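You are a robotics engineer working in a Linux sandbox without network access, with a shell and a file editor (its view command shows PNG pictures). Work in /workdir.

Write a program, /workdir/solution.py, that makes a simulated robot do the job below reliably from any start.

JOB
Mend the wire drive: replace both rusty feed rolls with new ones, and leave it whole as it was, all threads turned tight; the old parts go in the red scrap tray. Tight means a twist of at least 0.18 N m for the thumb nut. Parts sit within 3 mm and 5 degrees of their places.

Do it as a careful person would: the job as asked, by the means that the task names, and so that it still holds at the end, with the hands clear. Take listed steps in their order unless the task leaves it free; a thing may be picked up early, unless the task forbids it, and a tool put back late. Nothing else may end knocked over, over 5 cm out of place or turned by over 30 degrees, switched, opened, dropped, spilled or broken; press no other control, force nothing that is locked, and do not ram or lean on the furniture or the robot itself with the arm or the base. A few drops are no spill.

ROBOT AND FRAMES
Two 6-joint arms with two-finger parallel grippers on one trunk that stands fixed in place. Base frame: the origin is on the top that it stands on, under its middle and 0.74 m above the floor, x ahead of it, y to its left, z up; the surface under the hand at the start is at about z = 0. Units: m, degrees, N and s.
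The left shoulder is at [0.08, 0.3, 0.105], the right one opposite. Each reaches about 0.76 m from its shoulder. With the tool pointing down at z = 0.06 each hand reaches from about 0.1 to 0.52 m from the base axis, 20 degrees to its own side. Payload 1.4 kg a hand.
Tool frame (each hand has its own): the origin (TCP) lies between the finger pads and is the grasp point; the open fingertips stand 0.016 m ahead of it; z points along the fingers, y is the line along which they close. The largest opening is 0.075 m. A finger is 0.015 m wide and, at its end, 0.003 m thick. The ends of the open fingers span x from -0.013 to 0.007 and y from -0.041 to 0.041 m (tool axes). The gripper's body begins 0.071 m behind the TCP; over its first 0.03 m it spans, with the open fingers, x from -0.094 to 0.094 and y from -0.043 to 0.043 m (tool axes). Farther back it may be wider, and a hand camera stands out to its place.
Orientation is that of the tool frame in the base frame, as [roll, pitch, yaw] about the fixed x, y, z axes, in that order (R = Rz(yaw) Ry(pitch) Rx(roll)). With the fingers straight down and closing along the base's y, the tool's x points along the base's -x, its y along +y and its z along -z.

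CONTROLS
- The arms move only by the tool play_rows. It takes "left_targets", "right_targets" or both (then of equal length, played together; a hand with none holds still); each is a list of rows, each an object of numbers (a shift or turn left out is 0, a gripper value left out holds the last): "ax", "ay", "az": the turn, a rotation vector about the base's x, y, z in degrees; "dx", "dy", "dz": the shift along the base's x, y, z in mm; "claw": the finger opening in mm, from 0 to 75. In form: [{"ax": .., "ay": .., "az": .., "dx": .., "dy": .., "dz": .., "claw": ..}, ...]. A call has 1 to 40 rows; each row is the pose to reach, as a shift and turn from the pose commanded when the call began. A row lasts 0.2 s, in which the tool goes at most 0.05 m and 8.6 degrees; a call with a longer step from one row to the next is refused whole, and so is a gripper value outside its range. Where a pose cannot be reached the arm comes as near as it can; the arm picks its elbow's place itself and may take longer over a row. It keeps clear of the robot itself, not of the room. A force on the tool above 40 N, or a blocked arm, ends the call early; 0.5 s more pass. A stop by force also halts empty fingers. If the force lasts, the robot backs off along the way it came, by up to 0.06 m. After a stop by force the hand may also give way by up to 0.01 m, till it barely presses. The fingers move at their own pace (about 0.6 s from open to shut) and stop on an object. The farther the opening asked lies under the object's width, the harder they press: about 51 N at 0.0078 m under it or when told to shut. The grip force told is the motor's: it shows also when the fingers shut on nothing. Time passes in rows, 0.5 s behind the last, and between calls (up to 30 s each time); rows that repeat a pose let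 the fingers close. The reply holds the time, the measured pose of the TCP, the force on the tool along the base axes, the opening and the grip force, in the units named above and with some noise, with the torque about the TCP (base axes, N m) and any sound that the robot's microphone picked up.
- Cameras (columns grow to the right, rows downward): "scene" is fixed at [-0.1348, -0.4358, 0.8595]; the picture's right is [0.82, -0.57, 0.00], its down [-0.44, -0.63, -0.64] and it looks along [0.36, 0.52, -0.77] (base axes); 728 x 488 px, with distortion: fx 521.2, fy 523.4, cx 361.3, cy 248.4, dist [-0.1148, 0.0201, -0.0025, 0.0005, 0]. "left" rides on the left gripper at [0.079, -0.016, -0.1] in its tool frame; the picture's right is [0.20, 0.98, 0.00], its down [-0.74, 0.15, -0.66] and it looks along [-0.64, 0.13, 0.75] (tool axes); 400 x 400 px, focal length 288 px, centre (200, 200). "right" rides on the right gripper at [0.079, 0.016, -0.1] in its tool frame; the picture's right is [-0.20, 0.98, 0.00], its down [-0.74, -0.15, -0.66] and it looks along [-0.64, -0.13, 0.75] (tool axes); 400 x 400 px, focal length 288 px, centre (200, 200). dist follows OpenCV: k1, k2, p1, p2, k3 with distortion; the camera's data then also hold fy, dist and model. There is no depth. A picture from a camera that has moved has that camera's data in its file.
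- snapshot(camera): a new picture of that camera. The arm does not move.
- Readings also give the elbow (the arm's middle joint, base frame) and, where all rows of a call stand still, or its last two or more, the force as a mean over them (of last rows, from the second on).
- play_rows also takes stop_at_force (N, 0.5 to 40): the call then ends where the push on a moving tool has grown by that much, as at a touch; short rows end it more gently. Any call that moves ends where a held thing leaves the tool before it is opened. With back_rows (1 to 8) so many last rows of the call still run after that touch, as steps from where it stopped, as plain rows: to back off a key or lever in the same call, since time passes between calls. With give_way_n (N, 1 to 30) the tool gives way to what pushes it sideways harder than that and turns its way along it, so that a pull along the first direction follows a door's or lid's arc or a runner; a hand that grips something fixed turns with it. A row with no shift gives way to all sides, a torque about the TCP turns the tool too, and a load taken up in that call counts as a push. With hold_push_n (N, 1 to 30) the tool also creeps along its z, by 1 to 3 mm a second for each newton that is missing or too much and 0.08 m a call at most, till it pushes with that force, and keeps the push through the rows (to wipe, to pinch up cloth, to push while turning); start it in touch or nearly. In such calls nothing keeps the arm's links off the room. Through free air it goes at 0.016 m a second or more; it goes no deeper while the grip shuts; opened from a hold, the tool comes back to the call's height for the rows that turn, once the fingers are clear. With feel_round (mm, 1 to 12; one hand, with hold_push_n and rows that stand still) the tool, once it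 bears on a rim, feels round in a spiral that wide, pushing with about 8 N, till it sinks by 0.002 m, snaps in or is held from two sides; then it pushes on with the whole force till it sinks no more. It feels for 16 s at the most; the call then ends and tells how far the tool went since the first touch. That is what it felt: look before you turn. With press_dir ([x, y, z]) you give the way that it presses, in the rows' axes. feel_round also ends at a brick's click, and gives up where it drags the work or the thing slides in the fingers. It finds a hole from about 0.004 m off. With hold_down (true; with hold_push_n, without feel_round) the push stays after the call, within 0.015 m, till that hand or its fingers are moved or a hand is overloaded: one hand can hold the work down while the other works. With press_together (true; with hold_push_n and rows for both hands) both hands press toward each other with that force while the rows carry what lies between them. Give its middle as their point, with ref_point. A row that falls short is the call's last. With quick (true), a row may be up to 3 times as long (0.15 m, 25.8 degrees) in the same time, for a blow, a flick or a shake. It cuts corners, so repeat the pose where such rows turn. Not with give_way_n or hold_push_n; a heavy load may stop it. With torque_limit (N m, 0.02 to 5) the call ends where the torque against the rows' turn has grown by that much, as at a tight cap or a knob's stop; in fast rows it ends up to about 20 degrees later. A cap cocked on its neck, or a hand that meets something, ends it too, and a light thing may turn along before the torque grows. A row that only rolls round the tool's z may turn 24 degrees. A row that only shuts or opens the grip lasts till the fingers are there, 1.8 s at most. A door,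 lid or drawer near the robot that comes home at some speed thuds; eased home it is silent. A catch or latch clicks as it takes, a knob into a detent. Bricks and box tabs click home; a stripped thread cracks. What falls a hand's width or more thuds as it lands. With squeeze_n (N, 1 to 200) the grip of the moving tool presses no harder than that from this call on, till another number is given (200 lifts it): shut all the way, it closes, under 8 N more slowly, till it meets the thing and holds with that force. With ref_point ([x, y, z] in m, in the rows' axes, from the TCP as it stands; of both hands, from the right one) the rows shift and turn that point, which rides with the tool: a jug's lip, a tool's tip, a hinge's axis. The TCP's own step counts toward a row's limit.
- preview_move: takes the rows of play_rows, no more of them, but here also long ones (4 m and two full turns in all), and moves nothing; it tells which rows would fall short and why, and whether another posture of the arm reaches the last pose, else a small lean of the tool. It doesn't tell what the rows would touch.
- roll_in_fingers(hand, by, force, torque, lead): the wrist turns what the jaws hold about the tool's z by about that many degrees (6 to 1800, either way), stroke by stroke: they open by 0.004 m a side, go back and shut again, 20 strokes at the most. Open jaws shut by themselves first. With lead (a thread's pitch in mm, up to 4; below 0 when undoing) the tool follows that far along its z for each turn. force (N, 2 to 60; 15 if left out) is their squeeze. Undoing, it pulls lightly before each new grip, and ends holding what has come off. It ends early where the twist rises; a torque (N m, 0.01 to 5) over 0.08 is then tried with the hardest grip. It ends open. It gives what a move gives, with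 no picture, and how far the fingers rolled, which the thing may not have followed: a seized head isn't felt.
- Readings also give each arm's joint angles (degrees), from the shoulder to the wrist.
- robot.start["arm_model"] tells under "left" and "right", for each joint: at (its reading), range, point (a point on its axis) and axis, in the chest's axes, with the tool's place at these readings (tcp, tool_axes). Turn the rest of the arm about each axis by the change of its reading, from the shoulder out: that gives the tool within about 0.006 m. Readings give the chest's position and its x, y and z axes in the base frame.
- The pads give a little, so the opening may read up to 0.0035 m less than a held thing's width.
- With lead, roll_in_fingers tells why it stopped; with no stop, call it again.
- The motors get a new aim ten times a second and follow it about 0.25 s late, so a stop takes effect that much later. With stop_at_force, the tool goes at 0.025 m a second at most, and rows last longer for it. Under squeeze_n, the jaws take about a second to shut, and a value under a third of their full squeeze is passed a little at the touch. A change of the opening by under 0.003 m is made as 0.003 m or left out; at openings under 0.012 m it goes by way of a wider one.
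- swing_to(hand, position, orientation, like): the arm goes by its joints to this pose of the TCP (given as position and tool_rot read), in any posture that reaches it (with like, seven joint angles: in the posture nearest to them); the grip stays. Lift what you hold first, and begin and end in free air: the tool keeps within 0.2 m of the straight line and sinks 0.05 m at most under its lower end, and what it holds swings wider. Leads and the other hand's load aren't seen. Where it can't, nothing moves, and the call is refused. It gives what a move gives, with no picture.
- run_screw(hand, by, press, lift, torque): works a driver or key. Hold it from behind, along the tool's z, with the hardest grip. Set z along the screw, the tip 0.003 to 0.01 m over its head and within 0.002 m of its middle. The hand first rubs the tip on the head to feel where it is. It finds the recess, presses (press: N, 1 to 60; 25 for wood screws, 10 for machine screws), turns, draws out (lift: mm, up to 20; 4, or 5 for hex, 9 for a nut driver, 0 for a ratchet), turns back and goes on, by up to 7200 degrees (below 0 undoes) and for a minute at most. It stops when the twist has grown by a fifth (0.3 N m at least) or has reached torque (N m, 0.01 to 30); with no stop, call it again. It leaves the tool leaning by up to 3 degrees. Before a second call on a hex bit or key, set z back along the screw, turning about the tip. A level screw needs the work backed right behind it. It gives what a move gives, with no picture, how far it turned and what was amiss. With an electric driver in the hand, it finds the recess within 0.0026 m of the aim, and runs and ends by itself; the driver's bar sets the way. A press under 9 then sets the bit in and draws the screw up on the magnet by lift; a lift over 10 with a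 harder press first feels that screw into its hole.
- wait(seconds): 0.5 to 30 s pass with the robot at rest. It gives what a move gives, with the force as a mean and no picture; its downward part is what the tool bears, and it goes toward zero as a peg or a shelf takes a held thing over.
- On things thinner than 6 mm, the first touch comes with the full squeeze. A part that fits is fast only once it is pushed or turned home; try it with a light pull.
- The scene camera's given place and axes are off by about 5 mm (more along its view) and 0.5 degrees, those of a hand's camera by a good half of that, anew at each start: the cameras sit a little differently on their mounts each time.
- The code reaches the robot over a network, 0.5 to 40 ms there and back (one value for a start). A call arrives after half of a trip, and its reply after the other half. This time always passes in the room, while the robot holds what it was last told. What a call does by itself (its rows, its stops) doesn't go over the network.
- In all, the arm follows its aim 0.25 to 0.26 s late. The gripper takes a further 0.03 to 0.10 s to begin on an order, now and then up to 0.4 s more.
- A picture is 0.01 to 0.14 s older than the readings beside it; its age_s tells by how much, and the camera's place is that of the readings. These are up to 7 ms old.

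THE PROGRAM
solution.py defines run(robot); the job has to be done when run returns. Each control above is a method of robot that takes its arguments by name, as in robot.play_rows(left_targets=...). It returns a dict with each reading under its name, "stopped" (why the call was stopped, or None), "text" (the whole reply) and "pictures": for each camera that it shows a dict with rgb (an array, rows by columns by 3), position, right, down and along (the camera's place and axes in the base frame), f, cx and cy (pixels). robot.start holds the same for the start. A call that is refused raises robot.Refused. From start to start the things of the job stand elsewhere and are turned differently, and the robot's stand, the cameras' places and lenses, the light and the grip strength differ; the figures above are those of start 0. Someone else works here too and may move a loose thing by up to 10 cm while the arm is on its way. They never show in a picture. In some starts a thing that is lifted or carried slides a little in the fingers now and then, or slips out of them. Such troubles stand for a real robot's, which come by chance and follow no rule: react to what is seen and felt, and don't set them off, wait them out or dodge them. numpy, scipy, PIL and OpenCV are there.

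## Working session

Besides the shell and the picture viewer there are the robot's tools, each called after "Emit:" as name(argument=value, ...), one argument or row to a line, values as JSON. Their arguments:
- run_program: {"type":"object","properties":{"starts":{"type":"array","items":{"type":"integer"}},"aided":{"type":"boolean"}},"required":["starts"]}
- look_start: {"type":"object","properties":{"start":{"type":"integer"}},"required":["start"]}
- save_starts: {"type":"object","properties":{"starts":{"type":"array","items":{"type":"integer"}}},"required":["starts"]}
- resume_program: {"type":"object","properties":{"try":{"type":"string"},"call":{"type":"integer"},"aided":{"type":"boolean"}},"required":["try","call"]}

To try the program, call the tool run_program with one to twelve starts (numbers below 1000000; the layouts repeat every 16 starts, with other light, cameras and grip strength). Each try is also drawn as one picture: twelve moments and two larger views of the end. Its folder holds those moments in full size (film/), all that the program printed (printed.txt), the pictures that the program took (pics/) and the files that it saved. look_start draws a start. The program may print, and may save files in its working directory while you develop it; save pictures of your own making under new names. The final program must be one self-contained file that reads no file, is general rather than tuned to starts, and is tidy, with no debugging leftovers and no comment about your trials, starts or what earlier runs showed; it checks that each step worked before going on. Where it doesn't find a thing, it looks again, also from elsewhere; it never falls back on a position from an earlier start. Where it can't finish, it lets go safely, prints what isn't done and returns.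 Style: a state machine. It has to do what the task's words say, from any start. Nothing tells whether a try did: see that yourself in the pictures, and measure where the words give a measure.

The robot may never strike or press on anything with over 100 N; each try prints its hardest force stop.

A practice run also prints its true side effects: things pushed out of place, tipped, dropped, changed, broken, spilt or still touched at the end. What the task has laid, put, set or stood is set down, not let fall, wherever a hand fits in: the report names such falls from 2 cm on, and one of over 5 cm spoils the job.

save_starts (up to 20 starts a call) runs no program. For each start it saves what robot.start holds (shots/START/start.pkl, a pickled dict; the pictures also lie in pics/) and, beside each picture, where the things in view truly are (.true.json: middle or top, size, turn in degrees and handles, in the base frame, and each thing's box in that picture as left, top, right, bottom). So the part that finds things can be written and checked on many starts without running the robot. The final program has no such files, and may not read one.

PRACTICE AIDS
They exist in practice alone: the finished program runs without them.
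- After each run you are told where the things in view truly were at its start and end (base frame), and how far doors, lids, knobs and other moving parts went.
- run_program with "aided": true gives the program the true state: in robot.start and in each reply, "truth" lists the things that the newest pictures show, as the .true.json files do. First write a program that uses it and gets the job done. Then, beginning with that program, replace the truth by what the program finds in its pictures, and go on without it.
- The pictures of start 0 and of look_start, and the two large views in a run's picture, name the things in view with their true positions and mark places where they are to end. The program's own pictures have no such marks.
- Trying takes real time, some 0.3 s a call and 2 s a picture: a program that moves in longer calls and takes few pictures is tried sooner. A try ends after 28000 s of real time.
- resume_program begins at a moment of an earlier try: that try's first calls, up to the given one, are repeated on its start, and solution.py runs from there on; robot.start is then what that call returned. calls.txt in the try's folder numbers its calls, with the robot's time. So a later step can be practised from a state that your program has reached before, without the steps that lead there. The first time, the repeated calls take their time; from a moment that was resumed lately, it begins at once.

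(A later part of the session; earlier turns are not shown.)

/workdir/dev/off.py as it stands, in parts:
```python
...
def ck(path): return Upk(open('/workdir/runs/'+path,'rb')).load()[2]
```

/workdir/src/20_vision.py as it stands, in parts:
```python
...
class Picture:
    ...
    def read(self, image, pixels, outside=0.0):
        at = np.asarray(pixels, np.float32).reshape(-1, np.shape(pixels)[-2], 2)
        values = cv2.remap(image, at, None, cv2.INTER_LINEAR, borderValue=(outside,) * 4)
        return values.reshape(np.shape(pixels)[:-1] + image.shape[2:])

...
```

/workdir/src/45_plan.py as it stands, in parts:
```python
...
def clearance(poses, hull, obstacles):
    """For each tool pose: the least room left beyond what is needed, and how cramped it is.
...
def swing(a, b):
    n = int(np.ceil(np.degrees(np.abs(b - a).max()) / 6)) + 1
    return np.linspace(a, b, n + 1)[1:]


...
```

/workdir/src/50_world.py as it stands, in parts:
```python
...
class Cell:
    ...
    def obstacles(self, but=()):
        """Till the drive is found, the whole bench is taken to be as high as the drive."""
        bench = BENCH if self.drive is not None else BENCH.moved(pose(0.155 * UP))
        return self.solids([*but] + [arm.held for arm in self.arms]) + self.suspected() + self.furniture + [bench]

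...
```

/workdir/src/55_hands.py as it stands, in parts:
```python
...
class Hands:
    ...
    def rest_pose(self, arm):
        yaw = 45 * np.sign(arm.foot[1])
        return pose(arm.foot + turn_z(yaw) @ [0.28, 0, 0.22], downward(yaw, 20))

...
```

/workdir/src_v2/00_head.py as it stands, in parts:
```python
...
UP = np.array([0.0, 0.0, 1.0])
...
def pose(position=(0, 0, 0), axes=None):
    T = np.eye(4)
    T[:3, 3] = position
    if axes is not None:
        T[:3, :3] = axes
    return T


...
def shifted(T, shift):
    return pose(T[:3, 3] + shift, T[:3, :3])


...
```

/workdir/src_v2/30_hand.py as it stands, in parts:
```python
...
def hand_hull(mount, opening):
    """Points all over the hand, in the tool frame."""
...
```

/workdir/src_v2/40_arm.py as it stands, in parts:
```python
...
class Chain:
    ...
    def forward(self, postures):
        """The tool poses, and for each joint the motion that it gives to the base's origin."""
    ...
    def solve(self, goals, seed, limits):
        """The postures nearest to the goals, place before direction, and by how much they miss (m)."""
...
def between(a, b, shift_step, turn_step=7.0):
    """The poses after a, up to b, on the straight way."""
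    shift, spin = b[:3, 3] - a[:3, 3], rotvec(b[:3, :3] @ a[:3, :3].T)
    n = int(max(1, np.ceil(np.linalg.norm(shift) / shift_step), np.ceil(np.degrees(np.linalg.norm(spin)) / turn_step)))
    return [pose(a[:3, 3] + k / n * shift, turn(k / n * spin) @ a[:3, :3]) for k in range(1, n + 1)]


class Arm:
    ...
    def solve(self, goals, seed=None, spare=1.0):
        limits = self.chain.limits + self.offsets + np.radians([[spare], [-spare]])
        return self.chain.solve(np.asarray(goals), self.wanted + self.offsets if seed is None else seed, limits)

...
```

```bash
cd /workdir; cat src/50_world* ; cat dev/ctx.sh dev/ev.sh dev/off.py
```

```text
# ---------------------------------------------------------------------------
# What is known of the workplace
# ---------------------------------------------------------------------------

class Thing:
    """A thing sits on one of its seats, lies loose (at T), is held by an arm, or is missing."""

    def __init__(self, kind, seat=None):
        self.kind, self.seat, self.T = kind, seat, None
        self.rise = 0.0
        self.fast = seat is not None
        self.in_view = False
        self.last_seen = None
        self.fallen = False
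        self.in_the_way = False
        self.tried = []

    @property
    def on_drive(self):
        return shifted(self.kind.seats[self.seat], max(self.rise, 0.0) * UP)

    def lose(self, T, fallen=True):
        """The thing is no longer at T.  One that may have fallen must be looked at from several sides."""
        self.T, self.last_seen, self.fallen = None, T, fallen


class Cell:
    """The arms and the things, kept up to date by every picture of a hand camera."""

    def __init__(self, robot):
        self.robot = robot
        self.arms = [Arm(robot, side) for side in ("left", "right")]
        self.calibration = Calibration(self.arms)
        self.things = [Thing(kind, seat) for kind in (GUARD, NUT, OLD_ROLL) for seat in range(len(kind.seats))]
        self.things += [Thing(kind) for kind in (NEW_ROLL, NEW_ROLL, TRAY, BOARD)]
        self.glimpses = []

    @property
    def drive(self):
        return self.calibration.drive

    @property
    def furniture(self):
        return MAST + [disc(*arm.foot[:2] / MM, 50, 0, 350, BLACK) for arm in self.arms]

    def all(self, *kinds):
        return [thing for thing in self.things if thing.kind in kinds]

    def pose_of(self, thing):
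        for arm in self.arms:
            if arm.held is thing:
                return arm.pose @ inv(arm.grip)
        if thing.seat is not None and self.drive is not None:
            return self.drive @ thing.on_drive
        return thing.T

    def resting(self, thing):
        """The thing's pose, raised out of whatever it seems to be sunk into."""
        T = self.pose_of(thing)
        if thing.seat is not None:
            return T
        if thing.kind.radius > 0.03 and tilt_of(T) < 8 and T[2, 3] < 0.02:
            T = pose(T[:3, 3], turn_z(heading(T[:3, 0])))
        under = [s for other in self.all(TRAY, BOARD) if other is not thing and other.T is not None
                 for s in placed(other.kind.solids, other.T)]
        support = 0.02 - cast(under + [BENCH], flat(T[:3, 3]) + 0.02 * UP, -UP[None])[0][0]
        return shifted(T, max(0.0, min(support, 0.013) - T[2, 3], -apply(T, thing.kind.hull)[:, 2].min()) * UP)

    def missing(self, *kinds):
        return [thing for thing in self.all(*kinds) if self.pose_of(thing) is None]

    def solids(self, but=(), drive=True):
        solids = placed(DRIVE, self.drive) if drive and self.drive is not None else []
        for thing in self.things:
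            if thing not in but and self.pose_of(thing) is not None:
                solids += placed(thing.kind.solids, self.pose_of(thing))
        return solids

    def suspected(self):
        """The room that a lost guard may take up: all round where it was, and on top of the drive."""
        solids = []
        for guard in self.missing(GUARD):
            place = flat(guard.last_seen[:3, 3]) if guard.last_seen is not None else None
            if place is not None:
                solids.append(disc(*place[:2] / MM, 190, 0, GUARD.height / MM, YELLOW))
            if place is not None and gap(place, self.drive[:3, 3]) < 0.16:
                solids += placed(GUARD.solids, self.drive @ shifted(GUARD.seats[0], GUARD.entry * UP))
        return solids

    def obstacles(self, but=()):
        """Till the drive is found, the whole bench is taken to be as high as the drive."""
        bench = BENCH if self.drive is not None else BENCH.moved(pose(0.155 * UP))
        return self.solids([*but] + [arm.held for arm in self.arms]) + self.suspected() + self.furniture + [bench]

    def behind(self, points):
        """How far points reach into the room behind the drive, which is not surveyed and so is shunned."""
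        x, y, z = np.moveaxis(points - (self.drive[:3, 3] if self.drive is not None else [0.2, 0, 0]), -1, 0)
        return np.maximum(np.minimum(x - 0.4 * z - 0.16, 0.38 - np.abs(y)).max(-1), 0)

    def rate(self, arm, goals, opening, but=(), margin=0.0):
        """The cost of tool poses among all that is known."""
        goals, hull = np.asarray(goals), hand_hull(arm.mount, opening)
        return rate(arm, goals, hull, self.obstacles(but), margin) + self.behind(apply_all(goals, hull)) / 0.02

    # Pictures

    def visible(self, arm, picture, points, but=()):
        """Which of the points the picture shows, unhidden and from near enough."""
        camera = arm.camera
        seen = apply(inv(camera), points)
        depth = cast(self.solids(but), camera[:3, 3], points - camera[:3, 3])[0]
        near = (seen[:, 2] > 0.03) & (np.linalg.norm(seen, axis=1) < 0.45)
        return picture.shows(picture.project(seen)) & near & (depth > 0.98)

    def sight(self, arm, picture, kind):
        return Sight(picture, arm.camera, kind, self.solids() + self.furniture)

    def look(self, arm):
        """Takes a picture and brings everything in it up to date."""
        picture = arm.picture()
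        self.calibration.fade(arm)
        if self.drive is None:
            self.notice_drive(arm, picture)
        if self.drive is not None:
            if arm.held:
                self.measure_grip(arm, picture)
            self.measure_drive(arm, picture)
            for thing in self.things:
                if thing.T is not None:
                    self.follow(arm, picture, thing)
            for kind in (GUARD, TRAY, BOARD, NEW_ROLL, OLD_ROLL, NUT):
                if self.missing(kind) and not any(thing.fallen for thing in self.missing(kind)):
                    self.notice(arm, picture, kind)
        return picture

    def assembly(self):
        seated = [thing for thing in self.things if thing.seat is not None]
        return seated, DRIVE + [s for t in seated for s in placed(t.kind.solids, t.on_drive)]

    def notice_drive(self, arm, picture):
        solids = self.assembly()[1]
        top = pose((GUARD_SEAT * MM + GUARD.top) * UP)
        for T in patches(picture, arm.camera, GUARD, top[2, 3])[:2]:
            guesses = [pose(flat(T[:3, 3]), T[:3, :3] @ turn_z(flip)) for flip in (0, 180)]
            fit = max((fit_among(picture, arm.camera, solids, guess, spread(12, 5, top), [], 3) for guess in guesses),
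                      key=lambda f: f.count)
            note("notice drive", T[:3, 3] / MM, "%.2f %.0f" % (fit.agreement, fit.count))  # DBG
            if fit.agreement > 0.68 and fit.count > 150:
                seen = arm.camera @ fit.T
                self.calibration.suppose(pose(flat(seen[:3, 3]), turn_z(heading(seen[:3, 0]))),
                                         spread(np.array([100, 100, 1.5]), np.array([0.1, 0.1, 20])))
                self.calibration.learn(arm, fit)
                return
            self.glimpses.append((GUARD, apply(T, GUARD.top * UP)))

    def measure_drive(self, arm, picture):
        seated, solids = self.assembly()
        arm.sees_drive = False
        marks = np.array([s.frame[:3, 3] for s in placed(solids, self.drive)])
        if self.visible(arm, picture, marks + 0.03 * UP, self.things).sum() < 4:
            return
        cov = self.calibration.expect(arm)[1] + spread(1, 0.3, inv(self.drive) @ arm.pose)
        fit = fit_among(picture, arm.camera, solids, self.drive, cov, self.solids(seated, drive=False),
                       3 if np.trace(cov[3:, 3:]) > np.radians(2) ** 2 else 1)
        before = inv(self.drive) @ arm.pose  # DBG
        if fit.agreement > (0.54 if fit.count > 120 else 0.6) and fit.count > 40:
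            self.calibration.learn(arm, fit)
            arm.sees_drive = True
        note("drive %.2f %.0f" % (fit.agreement, fit.count), "jump", mmdeg(unsmall(inv(before) @ inv(self.drive) @ arm.pose)))  # DBG
        keep(arm, picture, "drive", solids, fit)  # DBG

    def measure_grip(self, arm, picture):
        """Measures how the held thing sits in the fingers.  Close over its seat a nut is lost in its own shadow."""
        thing = arm.held
        place = (inv(self.drive) @ self.pose_of(thing))[:3, 3]
        if thing.kind is NUT and min(np.linalg.norm(place - seat[:3, 3]) for seat in NUT.seats) < 0.022:
            return
        cov = spread(np.array([3, 0.7, 3]), np.array([1.5, 6, 2]), arm.grip @ pose(PINCH))
        fit = fit_among(picture, arm.camera, thing.kind.solids, self.pose_of(thing), cov, self.solids([thing]))
        thing.in_view = fit.agreement > 0.55
        note("grip %.2f %.0f" % (fit.agreement, fit.count), mmdeg(unsmall(inv(arm.grip @ pose(PINCH)) @ arm.grip @ arm.mount @ fit.T @ arm.grip @ pose(PINCH))))  # DBG
        keep(arm, picture, "grip", thing.kind.solids, fit)  # DBG
        if thing.in_view:
            arm.grip = inv(arm.mount @ fit.T)

    def locate(self, arm, picture, thing, T, doubt, least):
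        """The thing's pose near T, or None.

        A thing that is about level is taken to lie level unless the picture clearly says otherwise.
        A mere glimpse shows that it is there, but does not change its pose.
        """
        kind, others, camera = thing.kind, self.solids([thing]), arm.camera

        def fit(guess, turns, searches):
            cov = spread(np.array([doubt, doubt, 6]), np.array(turns), pose(kind.top / 2 * UP))
            return fit_among(picture, camera, kind.solids, guess, cov, others, searches)

        if tilt_of(T) > 45:
            best = fit(T, [4, 4, 4], 2)
        else:
            best = fit(pose(T[:3, 3], turn_z(heading(T[:3, 0]))), [1, 1, 5], 2)
            for guess in (T, camera @ best.T) if kind in PARTS else ():
                askew = fit(guess, [4, 4, 4] if kind is GUARD else [15, 15, 1], 1)
                if (askew.agreement > best.agreement + 0.05 and askew.count > max(best.count, 25)
                        and (3 if kind is GUARD else 7) < tilt_of(camera @ askew.T) < 45):
                    best = askew
        seen = camera @ best.T
        note("locate", kind.name, "%.2f %.0f" % (best.agreement, best.count), against_truth(self, kind, seen))  # DBG
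        keep(arm, picture, kind.name, kind.solids, best)  # DBG
        if best.agreement < least or best.count < 10 or apply(seen, kind.hull)[:, 2].min() < -0.022:
            return None
        return seen if best.count > 20 else T

    def follow(self, arm, picture, thing):
        """Measures a loose thing anew.  It counts as missing if its place is in plain view and bare."""
        kind, points = thing.kind, apply(thing.T, thing.kind.hull)
        shown = self.visible(arm, picture, points + 2 * MM * UP, [thing]).mean()
        T = self.locate(arm, picture, thing, thing.T, 8, kind.plain) if shown > 0.4 else None
        thing.in_view = T is not None
        if thing.in_view:
            thing.T = T
        elif shown > 0.8 and np.linalg.norm(thing.T[:3, 3] - arm.camera[:3, 3]) < 0.3:
            thing.lose(thing.T, fallen=kind is GUARD or tilt_of(thing.T) > 20 or thing.in_the_way)

    def is_new(self, kind, point):
        """Whether a thing seen there is neither a known one, nor the bore of a roll, nor a part of the robot."""
        known = [(self.pose_of(thing), 1.5 * kind.radius) for thing in self.all(kind)]
        known += [(roll.T, 0.01) for roll in self.all(OLD_ROLL, NEW_ROLL) if kind is NUT]
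        return (all(T is None or gap(T[:3, 3], point) > apart for T, apart in known)
                and all(s.distance(point + 0.01 * UP) > 0 for s in self.furniture))

    def notice(self, arm, picture, kind):
        """Finds missing things that lie level on the bench.  A large one must be in the picture as a whole."""
        for T in patches(picture, arm.camera, kind, kind.top)[:4]:
            missing, top = self.missing(kind), apply(T, kind.top * UP)
            if missing and self.is_new(kind, T[:3, 3]) and self.visible(arm, picture, top[None], self.all(TRAY, BOARD))[0]:
                T = self.locate(arm, picture, missing[0], T, 10, kind.plain + 0.05)
                if T is None or kind in (TRAY, GUARD) and picture.shows(
                        picture.project(apply(inv(arm.camera) @ T, kind.hull))).mean() < 0.75:
                    self.glimpses.append((kind, top))
                elif self.is_new(kind, T[:3, 3]):
                    self.found(missing[0], T)

    def found(self, thing, T):
        """The guard looks the same from both ends, and is taken to have turned the least."""
        if thing.kind is GUARD and T[:3, 1] @ thing.last_seen[:3, 1] < 0:
            T = T @ pose(axes=turn_z(180))
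        thing.T, thing.in_view, thing.fallen = T, True, False
        thing.in_the_way = thing.kind in PARTS and apply(T, thing.kind.hull)[:, 2].max() > 0.072

    def overview(self, kind, height):
        """Where the scene camera shows something of the kind's colour and size."""
        picture = Picture(self.robot.snapshot(camera="scene")["pictures"]["scene"])
        return [apply(T, kind.top * UP) for T in patches(picture, picture.given, kind, height)[:4]]


#!/bin/bash
# ctx.sh RUN from to [m] : notes (and moves) between two call numbers
d=/workdir/runs/$1; (awk -v a=$2 -v b=$3 '{k=substr($1,2)+0} k>=a && k<=b' $d/notes.txt | grep -v "${5:-zzzz}"; [ "$4" = m ] && awk -v a=$2 -v b=$3 '{k=substr($1,2)+0} k>=a && k<=b' $d/moves.txt | sed 's/ rows to / /; s/ M \[.*//') | sort -s -t'#' -k2,2n | sed 's/  */ /g; s/\[ /[/g' | cut -c1-170
#!/bin/bash
# ev.sh RUN from to : main events
grep -h "STATE\|TROUBLE\|INJECT\|recognise [a-z ]* 1\.[1-9]\|recognise [a-z ]* 2\|grip for\|park" /workdir/runs/$1/notes.txt | grep -v "STATE RECOVER" | sed 's/STATE //g; s/ cpu=[0-9]*//g; s/  */ /g; s/\([0-9]\.[0-9]\)[0-9]\{4,\}/\1/g; s/thumb //; s/rel lean /r/; s/world lean /w/; s/heading /h/; s/ | [^|]* at / at /; s/'"'"'//g' | cut -c1-135 | awk -v a=${2:-0} -v b=${3:-99999} '{k=substr($1,2)+0} k>=a && k<=b'
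import pickle,sys,glob,time,os
for f in sorted(glob.glob('/workdir/src/[0-9]*.py'))+['/workdir/dev/dbg.py']: exec(compile(open(f).read(),f,'exec'))
class Fake:
    n=0; truth=[]
SPY[0]=Fake()
def note(*a): print(*a)
def ck(path): return Upk(open('/workdir/runs/'+path,'rb')).load()[2]
```

```bash
cd /workdir; grep -n "TROUBLE" runs/028_start114/notes.txt | cut -c1-200; dev/ctx.sh 028_start114 395 440 | cut -c1-220 | head -90
```

```text
194:#318 TROUBLE ROLL_ON the right hand fell short on its way
281:#417 TROUBLE NUT_ON there is no free way for the right hand
286:#421 TROUBLE FIND_PARTS there is no free way for the right hand
#396 grip 0.74 74 [0.7 0.1 -0.4 0.3 -6.6 0.4]
#396 drive 0.72 210 jump [-1.5 -0.5 0.5 0.1 -0.4 0.4]
#396 locate thumb nut 0.82 21 at [241.1 219.7 5.9] tilt 0
#396 locate peg board 0.80 48 at [281.7 -175.5 10.5] tilt 0
#400 grip 0.78 76 [0.7 0.2 -0.9 -0. -2.9 -0.2]
#400 drive 0.71 234 jump [1.1 0.4 2.5 -0.3 -0.1 0.3]
#400 locate peg board 0.80 51 at [281.6 -175.2 10.2] tilt 0
#400 hover error [-2.6 1.4 -1.3] 3.0715951974882203
#402 grip 0.78 79 [0. -0. -0. -0. 0.2 -0. ]
#402 drive 0.72 228 jump [-0. 0. 0.4 -0. 0. 0.1]
#402 locate peg board 0.78 66 at [281.2 -175.2 10. ] tilt 0
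#402 hover error [-0.4 -0. 0.1] 0.10516342344569735
#403 lower z 118.8 lag [0.4 -0.6 0.3] F [0.3, 0.8, -0.3]
#404 lower z 118.0 lag [0.2 -0.4 1.5] F [0.0, 0.7, -0.5]
#405 lower z 116.9 lag [0. -0. 2.4] F [0.9, 0.8, -0.8]
#406 lower z 114.6 lag [0.6 -0.2 2.1] F [1.6, -5.0, 0.2]
#407 lower z 113.6 lag [0.3 0.1 3.1] F [0.6, -0.6, -0.2]
#408 lower z 111.7 lag [0.8 -0.3 3.2] F [-1.8, 1.3, 0.0]
#409 lower z 109.9 lag [0.5 -0.2 3.4] F [-0.1, 0.3, 1.0]
#410 lower z 108.3 lag [0.9 -0.3 3.8] F [-0.7, 4.9, 1.2]
#411 lower z 105.6 lag [0.5 -0.1 3.1] F [-0.3, -0.2, 0.1]
#412 lower z 105.3 lag [0.1 0.1 4.8] F [0.4, -0.6, 0.8]
#413 lower z 105.1 lag [0.4 0. 6.6] F [-1.0, 0.2, 2.2]
#413 left [0.5 -0.1 -1.5]
#417 drive 0.72 278 jump [-0.3 0.1 0. -0.1 -0. 0. ]
#417 locate thumb nut 0.86 12 at [240.4 220.5 6. ] tilt 0
#417 locate peg board 0.81 74 at [281.2 -175. 10. ] tilt 0
#417 STATE NUT_ON t=678 cpu=70
#417 grip for thumb nut 1.971516164783521 ('left', 'rel lean 0', 'world lean 0', 'heading 21', 0.029)
#417 TROUBLE NUT_ON there is no free way for the right hand
#417 STATE RECOVER t=678 cpu=71
#421 drive 0.74 261 jump [-0.3 -0.1 -0.6 0.1 -0. -0.1]
#421 locate peg board 0.79 72 at [280.9 -175.1 10.4] tilt 0
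#421 STATE FIND_PARTS t=683 cpu=71
#421 TROUBLE FIND_PARTS there is no free way for the right hand
#421 STATE RECOVER t=683 cpu=72
#425 drive 0.77 277 jump [0.2 0.2 0.2 -0.1 0. -0. ]
#425 locate peg board 0.82 63 at [282.5 -178.7 11.6] tilt 0
#425 STATE FIND_PARTS t=688 cpu=73
#428 search thumb nut [241.1 219.7 7.2] 5 338
#430 locate scrap tray 0.74 79 at [270.6 352.1 11.2] tilt 1
#432 locate scrap tray 0.74 78 at [270.6 352. 11.2] tilt 1
#434 locate rusty roll 0.62 35 at [270.8 383.3 4.7] tilt 0
#434 locate rusty roll 0.65 42 at [270.3 317.9 5.7] tilt 0
#434 locate scrap tray 0.66 47 at [268.7 354.3 2.5] tilt 2
#436 locate rusty roll 0.77 50 at [273.6 317.2 5.7] tilt 0
#436 recognise thumb nut 1.55 0.69 t1 h111 | 1.21 0.69 t179 h-69 | 1.18 0.68 t44 h133 at [238.8 219.3 4. ] tilt 1
#436 STATE NUT_ON t=718 cpu=83
#436 grip for thumb nut 3.452584797265639 ('left', 'rel lean 0', 'world lean 1', 'heading -260', 0.029)
#439 locate thumb nut 0.80 41 at [237.9 220.5 3.8] tilt 0
#439 locate scrap tray 0.62 62 at [272.3 352.5 11.8] tilt 1
```

```bash
cd /workdir; cat src/40_arm*; dev/ctx.sh 028_start114 300 325 m | cut -c1-200
```

```text
# ---------------------------------------------------------------------------
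# The arms
# ---------------------------------------------------------------------------

class Trouble(Exception):
    """A step did not work; the job looks at the state of things and goes on from there."""


class Chain:
    """An arm's kinematics, for many postures at once.  The elbow is kept from stretching out."""

    STRAIGHTEST = np.radians(34)

    def __init__(self, model, chest):
        self.used = [i for i, (low, high) in enumerate(model["range"]) if high > low]
        self.home = np.radians(model["at"])[self.used]
        self.limits = np.radians(model["range"])[self.used].T
        self.limits[0, 2] = max(self.limits[0, 2], self.STRAIGHTEST)
        self.points = apply(chest, np.array(model["point"])[self.used])
        self.axes = unit(np.array(model["axis"])[self.used]) @ chest[:3, :3].T
        self.tool = chest @ pose(model["tcp"], Rotation.from_matrix(np.transpose(model["tool_axes"])).as_matrix())

    def forward(self, postures):
        """The tool poses, and for each joint the motion that it gives to the base's origin."""
        T = np.tile(np.eye(4), (len(postures), 1, 1))
        twists = np.zeros((len(postures), 6, len(self.used)))
        for i, (point, axis) in enumerate(zip(self.points, self.axes)):
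            twists[:, 3:, i] = T[:, :3, :3] @ axis
            twists[:, :3, i] = np.cross(T[:, :3, :3] @ point + T[:, :3, 3], twists[:, 3:, i])
            step = np.tile(np.eye(4), (len(postures), 1, 1))
            step[:, :3, :3] = turn(np.outer(postures[:, i] - self.home[i], axis))
            step[:, :3, 3] = point - step[:, :3, :3] @ point
            T = T @ step
        return T @ self.tool, twists

    def solve(self, goals, seed, limits):
        """The postures nearest to the goals, place before direction, and by how much they miss (m)."""
        postures = np.clip(np.broadcast_to(seed, (len(goals), len(self.used))), *limits)
        for weight in [0.2] * 14 + [0.02] * 8:
            T, twists = self.forward(postures)
            error = np.c_[goals[:, :3, 3] - T[:, :3, 3],
                          weight * rotvec(goals[:, :3, :3] @ T[:, :3, :3].transpose(0, 2, 1))]
            miss = np.linalg.norm(error * ([1] * 3 + [0.1 / weight] * 3), axis=1)
            if miss.max() < 1e-5:
                break
            J = np.concatenate([twists[:, :3] + np.cross(twists[:, 3:], T[:, :3, 3:], axis=1),
                                weight * twists[:, 3:]], axis=1)
            pull = np.einsum("nij,ni->nj", J, error)
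            stuck = (postures <= limits[0]) & (pull < 0) | (postures >= limits[1]) & (pull > 0)
            J = J * ~stuck[:, None]
            step = np.linalg.solve(J.transpose(0, 2, 1) @ J + (0.02 * weight) ** 2 * np.eye(J.shape[2]),
                                   (pull * ~stuck)[..., None])[..., 0]
            step /= np.maximum(1, np.abs(step).max(1, keepdims=True) / 0.5)
            postures = np.clip(postures + step, *limits)
        return postures, miss


def between(a, b, shift_step, turn_step=7.0):
    """The poses after a, up to b, on the straight way."""
    shift, spin = b[:3, 3] - a[:3, 3], rotvec(b[:3, :3] @ a[:3, :3].T)
    n = int(max(1, np.ceil(np.linalg.norm(shift) / shift_step), np.ceil(np.degrees(np.linalg.norm(spin)) / turn_step)))
    return [pose(a[:3, 3] + k / n * shift, turn(k / n * spin) @ a[:3, :3]) for k in range(1, n + 1)]


class Arm:
    """One arm.  Its poses are true ones: the motors' readings with the joints' errors taken out."""

    def __init__(self, robot, side):
        start = robot.start
        self.robot, self.side = robot, side
        self.model = start["arm_model"][side]
        self.chest = pose(start["chest position"], np.transpose(start["chest axes"]))
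        self.drawn = Chain(self.model, self.chest)
        self.calibrate(np.zeros(6), np.zeros(3))
        self.mount = nominal_mount(side)
        self.held, self.grip, self.span = None, None, 0.0
        self.sees_drive = False
        self.heard = set()
        self.take_in(start)
        self.forget_aim()

    def calibrate(self, offsets, foot_shift):
        self.offsets = offsets
        self.chain = Chain(self.model, shifted(self.chest, foot_shift))
        self.foot = flat(self.chain.points[0])

    def take_in(self, reply):
        self.reply = reply
        rpy = reply[self.side + "_tool_rot"]
        self.reading = pose(reply[self.side + "_position"], Rotation.from_euler("xyz", rpy, degrees=True).as_matrix())
        told = np.radians(reply[self.side + "_joint angles"])[self.chain.used]
        self.joints = self.drawn.solve(self.reading[None], told, [told - 0.1, told + 0.1])[0][0]
        self.width = reply[self.side + "_width"]
        self.force, self.torque = np.array(reply[self.side + "_contact_force"]), np.array(reply[self.side + "_torque"])
        for line in reply["text"].splitlines():
            if line.startswith("heard"):
                self.heard.update(re.findall("[a-z]+", line))

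    def forget_aim(self):
        self.aim, self.wanted, self.trim = self.reading, self.joints, np.zeros(6)

    @property
    def posture(self):
        return self.joints + self.offsets

    @property
    def pose(self):
        return self.chain.forward(self.posture[None])[0][0]

    @property
    def goal(self):
        """Where the tool was last sent."""
        return self.chain.forward((self.wanted + self.offsets)[None])[0][0]

    @property
    def lag(self):
        return self.pose[:3, 3] - self.goal[:3, 3]

    @property
    def camera(self):
        return self.pose @ self.mount

    @property
    def grips(self):
        """Whether the fingers stand as far apart as the thing that they are to hold is wide."""
        return self.span - 5 * MM < self.width < self.span + 3 * MM

    def solve(self, goals, seed=None, spare=1.0):
        limits = self.chain.limits + self.offsets + np.radians([[spare], [-spare]])
        return self.chain.solve(np.asarray(goals), self.wanted + self.offsets if seed is None else seed, limits)

    def play(self, postures, claw=None, **options):
        """Moves through the postures, with the fingers going to the opening claw.  Only a torque_limit may stop it."""
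        wanted = np.asarray(postures) - self.offsets
        aims = [pose(T[:3, 3] + self.trim[:3], turn(self.trim[3:]) @ T[:3, :3]) for T in self.drawn.forward(wanted)[0]]
        steps = [T for a, b in zip([self.aim] + aims, aims) for T in between(a, b, 0.048, 24 if "quick" in options else 8.4)]
        for first in range(0, len(steps), 40):
            rows = []
            for T in steps[first:first + 40]:
                move = np.r_[(T[:3, 3] - self.aim[:3, 3]) / MM, np.degrees(rotvec(T[:3, :3] @ self.aim[:3, :3].T))]
                rows.append(dict(zip(("dx", "dy", "dz", "ax", "ay", "az"), move.tolist())))
                if claw is not None:
                    rows[-1]["claw"] = float(claw / MM)
            self.take_in(self.robot.play_rows(**{self.side + "_targets": rows}, **options))
            self.aim = T
            if self.reply["stopped"]:
                self.forget_aim()
                if "torque_limit" in options and "torque" in self.reply["stopped"]:
                    return
                raise Trouble(self.reply["stopped"])
            if "out of reach" in self.reply["text"]:
                self.forget_aim()
                raise Trouble("the %s hand fell short on its way" % self.side)
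        self.wanted = wanted[-1]
        if self.held and not self.grips:
            raise Trouble("the %s has slipped from the fingers" % self.held.kind.name)

    def follow(self, goals, seeds=None, **options):
        """Moves through tool poses.  At the end of its reach the tool leans, but it keeps to their places."""
        postures = self.solve(goals, seeds)[0]
        reached = self.chain.forward(postures)[0]
        jumps = np.abs(np.diff(postures, axis=0, prepend=[self.wanted + self.offsets]))
        if np.abs(reached - goals)[:, :3, 3].max() > 4 * MM or jumps.max() > np.radians(30):
            raise Trouble("the %s arm can't follow that way" % self.side)
        self.play(postures, **options)

    def line(self, goal, step=0.02, **options):
        self.follow(between(self.goal, goal, step), **options)

    def shift(self, shift, step=0.01, **options):
        self.line(shifted(self.goal, shift), step, **options)

    def rise(self, height, step=0.01):
        """Goes up by that height, or as far as the arm reaches.  Gives the height gained."""
        start = self.goal
        goals = np.array(between(start, shifted(start, height * UP), step))
        postures = self.solve(goals, spare=2.0)[0]
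        reached = np.abs(self.chain.forward(postures)[0] - goals)[:, :3, 3].max(1) < 4 * MM
        self.play([self.wanted + self.offsets, *postures[np.logical_and.accumulate(reached)]])
        return self.goal[2, 3] - start[2, 3]

    def upright(self, point, yaw):
        """The tool's pose with the fingers straight down at a point; yaw counts from the line from the foot."""
        return pose(point, downward(heading(point - self.foot) + yaw)) @ pose(-PINCH)

    def yaw_of(self, T):
        return wrap(heading(-T[:3, 0]) - heading(apply(T, PINCH) - self.foot))

    def twist(self, yaw, lead=0.0, step=15.0, **options):
        """Turns the upright tool about its fingertips to that yaw, following a thread of that lead."""
        point, first = apply(self.goal, PINCH), self.yaw_of(self.goal)
        yaws = np.linspace(first, yaw, int(abs(yaw - first) / step) + 2)[1:]
        goals = [self.upright(point + lead * (y - first) / 360 * UP, y) for y in yaws]
        self.follow(goals, self.chain.home, **options, **({"quick": True} if step > 8 else {}))

    def stay(self, rows=1, **options):
        self.play([self.wanted + self.offsets] * rows, **options)

    def relax(self):
        """Takes the aim back to where the tool is, so that it no longer presses."""
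        self.play([self.posture])

    def correct(self, level, upright):
        """Aims beyond the goal by what the soft joints lack.  False if that is within the given bounds."""
        error = np.r_[-self.lag, rotvec(self.goal[:3, :3] @ self.pose[:3, :3].T)]
        error[2] *= abs(error[2]) > upright
        if not error[2] and max(np.linalg.norm(error[:2]), 0.05 * np.linalg.norm(error[3:])) < level:
            return False
        most = np.r_[[12 * MM] * 3, np.radians([3] * 3)]
        self.trim = np.clip(self.trim + 0.8 * error, -most, most)
        return True

    def steady(self, level, upright=2 * MM, tries=5):
        for _ in range(tries):
            if not self.correct(level, upright):
                return
            self.stay()

    def picture(self):
        picture = Picture(self.robot.snapshot(camera=self.side)["pictures"][self.side])
        mask_gripper(picture, self.mount, self.width)
        return picture


class Calibration:
    """A Kalman filter for the drive's pose and for each arm's errors.

    An arm's errors are those of its joints, with a lasting part and a part that
    fades as the arm moves on, and a shift of its foot.
    """

    LASTING = np.radians([1.0, 2.0, 2.0, 3.5, 2.5, 2.5])
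    FADING = np.radians([0.15, 0.2, 0.25, 0.35, 0.3, 0.3])
    FOOT = np.array([12.0, 8.0, 4.0]) * MM

    def __init__(self, arms):
        self.arms = arms
        self.drive = None
        self.errors = np.zeros((len(arms), 15))
        self.cov = np.diag(np.r_[np.zeros(6), np.tile(np.r_[self.LASTING, self.FADING, self.FOOT], len(arms))] ** 2)
        self.last = [arm.joints for arm in arms]

    def suppose(self, drive, cov):
        self.drive = drive
        self.cov[:6], self.cov[:, :6] = 0, 0
        self.cov[:6, :6] = cov

    def fade(self, arm):
        k = self.arms.index(arm)
        fading = np.arange(6) + 15 * k + 12
        keep = 0.98 * np.exp(-np.linalg.norm(arm.joints - self.last[k]) / np.radians(80))
        self.last[k] = arm.joints
        self.errors[k, 6:12] *= keep
        self.cov[fading] *= keep
        self.cov[:, fading] *= keep
        self.cov[fading, fading] += (1 - keep ** 2) * self.FADING ** 2
        self.hand_out()

    def expect(self, arm):
        """The drive's pose in the arm's camera, its covariance, and how it hangs on the state."""
        first = 6 + 15 * self.arms.index(arm)
        twists = arm.chain.forward(arm.posture[None])[1][0]
        H = np.zeros((6, len(self.cov)))
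        H[:, :6] = np.eye(6)
        H[:, first:first + 15] = -twist_map(inv(self.drive)) @ np.c_[twists, twists, np.eye(6, 3)]
        return inv(arm.camera) @ self.drive, H @ self.cov @ H.T, H

    def learn(self, arm, fit):
        before = np.zeros(len(self.cov))
        for _ in range(3):
            guess, cov, H = self.expect(arm)
            gain = self.cov @ H.T @ np.linalg.solve(np.eye(6) + fit.info @ cov, fit.info)
            change = gain @ (unsmall(inv(guess) @ fit.T) + H @ before)
            self.drive = self.drive @ small((change - before)[:6])
            self.errors += (change - before)[6:].reshape(self.errors.shape)
            before = change
            self.hand_out()
        self.cov = self.cov - gain @ H @ self.cov
        self.cov = (self.cov + self.cov.T) / 2

    def hand_out(self):
        for arm, errors in zip(self.arms, self.errors):
            arm.calibrate(errors[:6] + errors[6:12], errors[12:])


#300 l 1 [1.6 1. -2.5 0.4 0.1 -0. ] | p [268.6 320.9 33.7] j [-3. 1.8 124.6 55.5 92.2 -4.8] w 38.1 F [-1.3, 0.0, 0.0]
#301 lower z 28.0 lag [0.3 -0.1 1. ] F [0.8, 0.3, -0.4]
#301 l 1 [0. 0. -3. 0. -0. -0.] | p [269.8 320.9 31.2] j [-3. 2.3 124.7 54.9 92.1 -4.8] w 38.1 F [0.8, 0.3, -0.4]
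#302 lower z 24.6 lag [0.2 -0.3 0.6] F [-1.6, 0.1, 0.4]
#302 l 1 [0. 0. -3. 0. -0. -0.] | p [269.7 320.7 27.8] j [-2.9 2.5 125.2 54.1 92.1 -4.8] w 38.1 F [-1.6, 0.1, 0.4]
#303 lower z 21.2 lag [-0.4 -0.3 0.2] F [0.2, -0.6, -0.2]
#303 l 1 [0. 0. -3. 0. -0. -0.] | p [269.1 320.7 24.4] j [-3. 2.7 125.8 53.3 92.1 -4.8] w 38.1 F [0.2, -0.6, -0.2]
#304 lower z 20.3 lag [0.1 -0.3 2.3] F [-2.7, 0.8, 4.5]
#304 l 1 [0.4 0.2 -3. 0. 0.2 -0.1] | p [269.7 320.7 23.5] j [-2.9 3. 125.8 53.1 92.2 -4.8] w 38.1 F [-2.7, 0.8, 4.5]
#305 lower z 20.2 lag [0.2 -0.3 5.2] F [-0.8, 0.6, 6.5]
#305 set down at [273.9 318. -0.9]
#305 l 1 [0. 0. -3. 0. -0. -0.] | p [269.8 320.7 23.4] j [-2.9 3. 125.8 53.1 92.2 -4.8] w 38.1 F [-0.8, 0.6, 6.5]
#306 l 1 [0.2 -0.3 5.2 -0. -0.1 0. ] | p [269.4 320.8 23.8] j [-3. 3. 125.7 53.2 92.2 -4.8] w 38.1 F [-2.2, 0.5, 0.3]
#307 l 1 [0. 0. 0. 0. 0. 0. 54.] | p [269.2 320.8 22.8] j [-3. 3.3 125.7 53.3 92.2 -4.7] w 54.1 F [-2.0, 0.5, -0.7]
#308 l 4 [-0.2 -0. 24.5 0. -0. -0. ] | p [268.4 320.7 44.8] j [-2.9 1.7 122.1 59. 92.2 -4.7] w 54.1 F [-2.2, 0.6, -2.1]
#309 locate thumb nut 0.74 26 at [238.2 220.2 3.5] tilt 0
#309 locate rusty roll 0.61 37 at [273.1 382.4 6.6] tilt 0
#309 locate rusty roll 0.75 74 at [272.3 318. 6.6] tilt 0
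#309 locate scrap tray 0.54 92 at [278.4 346.2 3.8] tilt 4
#309 STATE ROLL_ON t=521 cpu=49
#309 grip for new roll 5.464895777601547 ('right', 'rel lean 15', 'world lean 15', 'heading -224', 0.04)
#310 l 12 [-18.6 175.5 176.6 7.7 -21.3 44.4] | p [250.9 497. 221.7] j [-44.6 -4. 85.8 78.7 91.7 -1.8] w 54.1 F [-0.3, -1.1, -1.9]
#311 r 39 [-171. 573.3 -144.1 39. -34. -171.3 75. ] | p [91.2 75.3 79.6] j [93.3 39.1 65.4 83.8 97.9 -42.7] w 75.0 F [-0.2, -7.5, -2.0]
#312 locate new roll 0.84 60 at [104. 71.2 5.4] tilt 0
#313 r 1 [0. 0. 0. 0. -0. 0. 54.] | p [90.8 75.3 79.8] j [93.3 39. 65.4 83.8 97.9 -42.6] w 54.0 F [-0.9, -0.3, 0.3]
#314 r 3 [1.3 2.5 -41.2 0.2 0.1 0. ] | p [92.6 77.8 40.5] j [93. 40.4 72. 75.7 97.9 -42.5] w 54.0 F [-1.0, 1.0, 0.9]
#315 r 1 [1. -0.3 -3.8 -0.6 0.2 -0.1] | p [94.4 76.8 35.8] j [92.6 40.9 72.2 75.4 97.6 -42.9] w 54.0 F [0.0, -2.2, 0.7]
#316 r 1 [-0.4 0.6 0. -0.1 -0.2 -0. ] | p [94.3 77.3 35.5] j [92.6 41.1 72.1 75.5 97.6 -42.9] w 54.0 F [-0.5, -5.2, -0.8]
#317 locate new roll 0.82 73 at [103.2 71.3 6.8] tilt 0
#317 hover error [-1.2 0.4 1.6] 0.41906242698421003
#318 TXT ["right hand out of reach, approached as far as the arm can: row 2 (row 2: the arm would meet the robot's body; short by 0.005 m and 0.0 degrees)"]
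#318 TROUBLE ROLL_ON the right hand fell short on its way
#318 STATE RECOVER t=540 cpu=51
#318 r 2 [-0.9 0.4 -14.1 -0.3 -0. -0. ] | p [93.5 78.3 26.8] j [92.8 42.1 72.5 74.4 97.7 -42.9] w 54.0 F [0.8, -0.4, 0.3]
#319 r 1 [0. -0. -0. 0. -0. 0.] | p [93.4 78.2 26.5] j [92.8 42.2 72.5 74.4 97.7 -42.9] w 54.0 F [-0.3, -1.3, 0.7]
#320 r 1 [0. 0. 0. 0. -0. 0. 68.] | p [93.4 78. 25.2] j [92.8 42.1 72.7 74.2 97.6 -42.9] w 68.0 F [0.4, 1.0, 0.7]
#321 r 5 [0. -0.8 40. 0. -0. 0. ] | p [94.6 77.4 59.5] j [92.7 41.2 66.5 81.7 97.7 -43. ] w 68.0 F [-0.8, -1.0, -1.3]
#322 STATE FIND_PARTS t=543 cpu=51
#323 r 31 [169.7 -573.8 165.9 -39.2 35.3 171.2] | p [264. -496.2 227.6] j [-44.9 -4.1 84.9 77.1 88.1 -0.5] w 68.0 F [3.7, -3.5, 6.2]
#324 search new roll [103.2 71.3 6. ] 2 336
#325 l 22 [-136.6 -412.8 -86.9 -23.2 24.1 -4.2 75. ] | p [114.6 83.1 137.2] j [54.4 -15.1 118.3 76.2 76.5 93.5] w 75.0 F [3.8, -2.3, 3.2]
```

```bash
cd /workdir; ls runs/028_start114/ | head -50; cat > dev/w1.py <<'E'
exec(open('/workdir/dev/off.py').read())
job=ck('028_start114/ck_417.pkl')
cell,h=job.cell,job.hands
arm=h.working
print(job.state,arm.side,arm.pose[:3,3],np.degrees(arm.posture-arm.offsets),arm.width)
hull=hand_hull(arm.mount,arm.width)
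goal=h.rest_pose(arm)
end=arm.solve([goal],arm.chain.home)[0][0]
obst=cell.obstacles()
ends=arm.chain.forward(np.array([arm.posture,end]))[0]
print('ends',clearance(ends,hull,obst)[0], ends[:,:3,3])
for height in (0.0, 0.07, 0.11, 0.15, 0.18, 0.21, 0.24):
    def climb(k,height):
        rise=max(0,height-ends[k][2,3]); seed=(arm.posture,end)[k]
        return np.vstack([seed, arm.solve(between(ends[k], shifted(ends[k], rise * UP), 0.02), seed, 4.0)[0]])
    up,down=climb(0,height),climb(1,height)[::-1]
    way=np.vstack([up[1:],swing(up[-1],down[0]),down[1:]])
    P=arm.chain.forward(way)[0]
    room=clearance(P,hull,obst)[0]
    k=room.argmin()
    which=min(obst,key=lambda s:clearance(P[k:k+1],hull,[s])[0][0])
    print(height,len(up),len(way),(room*1000).round(0),k,P[k][:3,3].round(3),which.frame[:3,3].round(3),which.size)
E
python3 dev/w1.py
```

```text
calls.txt
ck_0.pkl
ck_161.pkl
ck_20.pkl
ck_255.pkl
ck_280.pkl
ck_309.pkl
ck_318.pkl
ck_322.pkl
ck_332.pkl
ck_34.pkl
ck_374.pkl
ck_40.pkl
ck_417.pkl
ck_421.pkl
ck_425.pkl
ck_436.pkl
ck_468.pkl
ck_533.pkl
ck_574.pkl
ck_636.pkl
ck_65.pkl
ck_678.pkl
ck_702.pkl
ck_705.pkl
film
film.png
kept.pkl
moves.txt
notes.txt
pics
printed.txt
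rows.pkl
solution.py
State.RECOVER right [0.2 0.  0.1] [ 92.   30.4  88.   85.1 136.3 -59.2] 0.0536
ends [0.  0.1] [[ 0.2  0.   0.1]
 [ 0.3 -0.5  0.2]]
0.0 2 26 [  6.   5.  -4.  -2.   2.   4.   8.  27.  51.  64.  85. 111. 122. 128. 121. 115. 109. 104.  99.  95.  92.  89.  87.  84.  80.  80.] 2 [ 0.3 -0.   0.1] [0.2 0.1 0.1] [0. 0. 0.]
0.07 2 26 [  6.   5.  -4.  -2.   2.   4.   8.  27.  51.  64.  85. 111. 122. 128. 121. 115. 109. 104.  99.  95.  92.  89.  87.  84.  80.  80.] 2 [ 0.3 -0.   0.1] [0.2 0.1 0.1] [0. 0. 0.]
0.11 2 26 [  6.   5.  -4.  -2.   2.   4.   8.  27.  51.  64.  85. 111. 122. 128. 121. 115. 109. 104.  99.  95.  92.  89.  87.  84.  80.  80.] 2 [ 0.3 -0.   0.1] [0.2 0.1 0.1] [0. 0. 0.]
0.15 3 27 [  3.  -1.  25.  14.  16.  15.  19.  23.  37.  60.  77.  95. 118. 131. 124. 117. 111. 105. 101.  96.  93.  90.  87.  86.  83.  80.  80.] 1 [0.2 0.  0.1] [-0.1  0.   0.3] [0.1 0.  0.3]
0.18 4 28 [  1.  -6. -12.  20.  45.  42.  38.  41.  45.  54.  72.  95. 110. 130. 126. 119. 112. 106. 101.  96.  92.  89.  87.  85.  84.  83.  80.  80.] 2 [0.2 0.  0.2] [-0.1  0.   0.3] [0.1 0.  0.3]
0.21 6 30 [  1.  -6. -12. -12. -12.  19.  51.  63.  61.  63.  65.  73.  87. 107. 125. 129. 122. 115. 108. 103.  97.  93.  89.  86.  84.  83.  82.  82.  80.  80.] 3 [0.2 0.  0.2] [-0.1  0.   0.3] [0.1 0.  0.3]
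0.24 7 32 [  0.  -8. -13. -12. -10.  -9.  20.  51.  82.  82.  83.  86.  93. 105. 122. 135. 127. 120. 113. 107. 101.  96.  92.  88.  85.  83.  82.  82.  82.  80.  80.  80.] 2 [0.2 0.  0.2] [-0.1  0.   0.3] [0.1 0.  0.3]
```

```bash
cd /workdir; grep -h "stroke left\|stroke right" runs/028_start*/notes.txt | sed 's/^#[0-9]* //' | sort | uniq -c; grep -n "stroke left\|stroke right" runs/028_start113/notes.txt; for s in 100 101 102 103 104 105 106 107 108 112 113 114; do echo $s $(tail -1 runs/028_start$s/calls.txt | cut -c1-60); done; cat src/30_hand.py | head -70; grep -n "MAST" -A4 src/15_parts.py
```

```text
     10 stroke left -100 100
     13 stroke right -100 100
      1 stroke right 30 100
71:#99 stroke right 30 100
116:#303 stroke right -100 100
100 685 1054.6 s play_rows
101 669 1024.9 s play_rows
102 684 997.2 s play_rows
103 630 942.0 s play_rows
104 705 1016.6 s play_rows
105 820 1358.7 s play_rows
106 641 933.5 s play_rows
107 629 917.9 s play_rows
108 686 1023.9 s play_rows
112 662 949.9 s play_rows
113 912 1291.7 s play_rows
114 705 1094.0 s play_rows
# ---------------------------------------------------------------------------
# The gripper, as its own camera sees it
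# ---------------------------------------------------------------------------

# Outline of a finger in the tool frame (mm; y from the finger's inner face outward).
FINGER = np.array([[-46.94, 2.01, -32.0], [-17.94, 0.19, 1.15], [-4.6, 0.0, 14.95],
                   [6.06, 1.78, 19.64], [6.01, 7.71, -12.46], [6.48, 17.9, -38.0]])
FINGER_SAMPLES = (20, 5, 2, 9, 14)
FINGER_SHADOW = np.array([[-60.0, 1.0, -47.0], [-17.9, 0.2, 1.2], [-4.6, 0.0, 15.0], [5.0, 1.8, 17.0],
                          [6.0, 7.7, -12.5], [7.0, 33.0, -60.0], [-60.0, 33.0, -71.0]])
BODY_EDGE = np.array([[-20.0, 150.0, -51.0], [-20.0, -150.0, -51.0]])


def nominal_mount(side):
    """The hand camera's pose in the tool frame, as drawn."""
    s = 1 if side == "left" else -1
    axes = [[s * 0.203, -0.7385, -0.643], [0.9792, s * 0.153, s * 0.1333], [0.0, -0.6567, 0.7542]]
    return pose([0.0787, -s * 0.0164, -0.1003], Rotation.from_matrix(axes).as_matrix())


def finger_points(outline, sign, opening):
    return outline * [1, sign, 1] * MM + [0, sign * opening / 2, 0]


def measure_mount(picture, side, opening):
    """The camera's true pose in the tool frame, from the outlines of the open fingers."""
    points, tangents = [], []
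    for sign in (1, -1):
        corners = finger_points(FINGER, sign, opening)
        for a, b, n in zip(corners, corners[1:], FINGER_SAMPLES):
            points.append(a + np.outer((np.arange(n) + 0.8) / (n + 0.6), b - a))
            tangents.append(np.tile(unit(b - a) * sign, (n, 1)))
    points, tangents = np.vstack(points), np.vstack(tangents)
    guess, cov = inv(nominal_mount(side)), spread(2.5, 0.4, nominal_mount(side))
    fit = Fit(guess)
    for reach, sigmas in ((24, (12, 10, 8, 6, 5, 4)), (10, (4, 3, 3, 2)), (6, (1.5, 1, 1))):
        seen = apply(fit.T, points)
        along = picture.project(seen + 1e-4 * tangents @ fit.T[:3, :3].T) - picture.project(seen)
        edges = Edges(picture, seen, unit(along)[:, ::-1] * [1, -1], np.tile([0.5, 0, 0], (len(seen), 1)),
                      np.ones(len(seen)), reach)
        fit = settle(picture, edges, fit.T, guess, cov, sigmas)
    return inv(fit.T), fit.agreement


def mask_gripper(picture, mount, opening):
    """Takes the pixels that show the gripper itself out of the picture."""
    covered = np.zeros(picture.free.shape, np.uint8)

    def pixels(points):
        return picture.project(apply(inv(mount), points))

    shapes = [pixels(finger_points(FINGER_SHADOW, sign, opening)) for sign in (1, -1)]
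    edge = pixels(BODY_EDGE * MM)
    shapes.append(np.vstack([edge, edge[::-1] + [0, 400]]))
    for shape in shapes:
        cv2.fillPoly(covered, [np.round(shape).astype(np.int32)], 1)
    picture.free = cv2.dilate(covered, np.ones((7, 7), np.uint8)) == 0
    picture.balance()


# The finger's sections (mm): z, least x, thickness.
FINGER_SECTIONS = ((16, -4, 3), (8, -12, 4), (0, -19, 5), (-12, -30, 8), (-25, -41, 13), (-38, -56, 20),
                   (-46, -68, 31), (-52, -92, 32), (-64, -92, 32))
PINCH = np.array([0.0, 0.0, 10.0]) * MM
TIP_CORNERS = np.array([[5.0, 0.0, 16.0], [-4.0, 0.0, 16.0]]) * MM


def hand_hull(mount, opening):
    """Points all over the hand, in the tool frame."""
    half = opening / MM / 2
86:MAST = [disc(0, 0, 48, 0, 100, BLACK), box(-90, 0, 200, 60, 0, 600, BLACK)]
87-BENCH = box(300, 0, 2000, 2000, -200, 0, GREY)
88-
89-
90-def on_bench(point):
```

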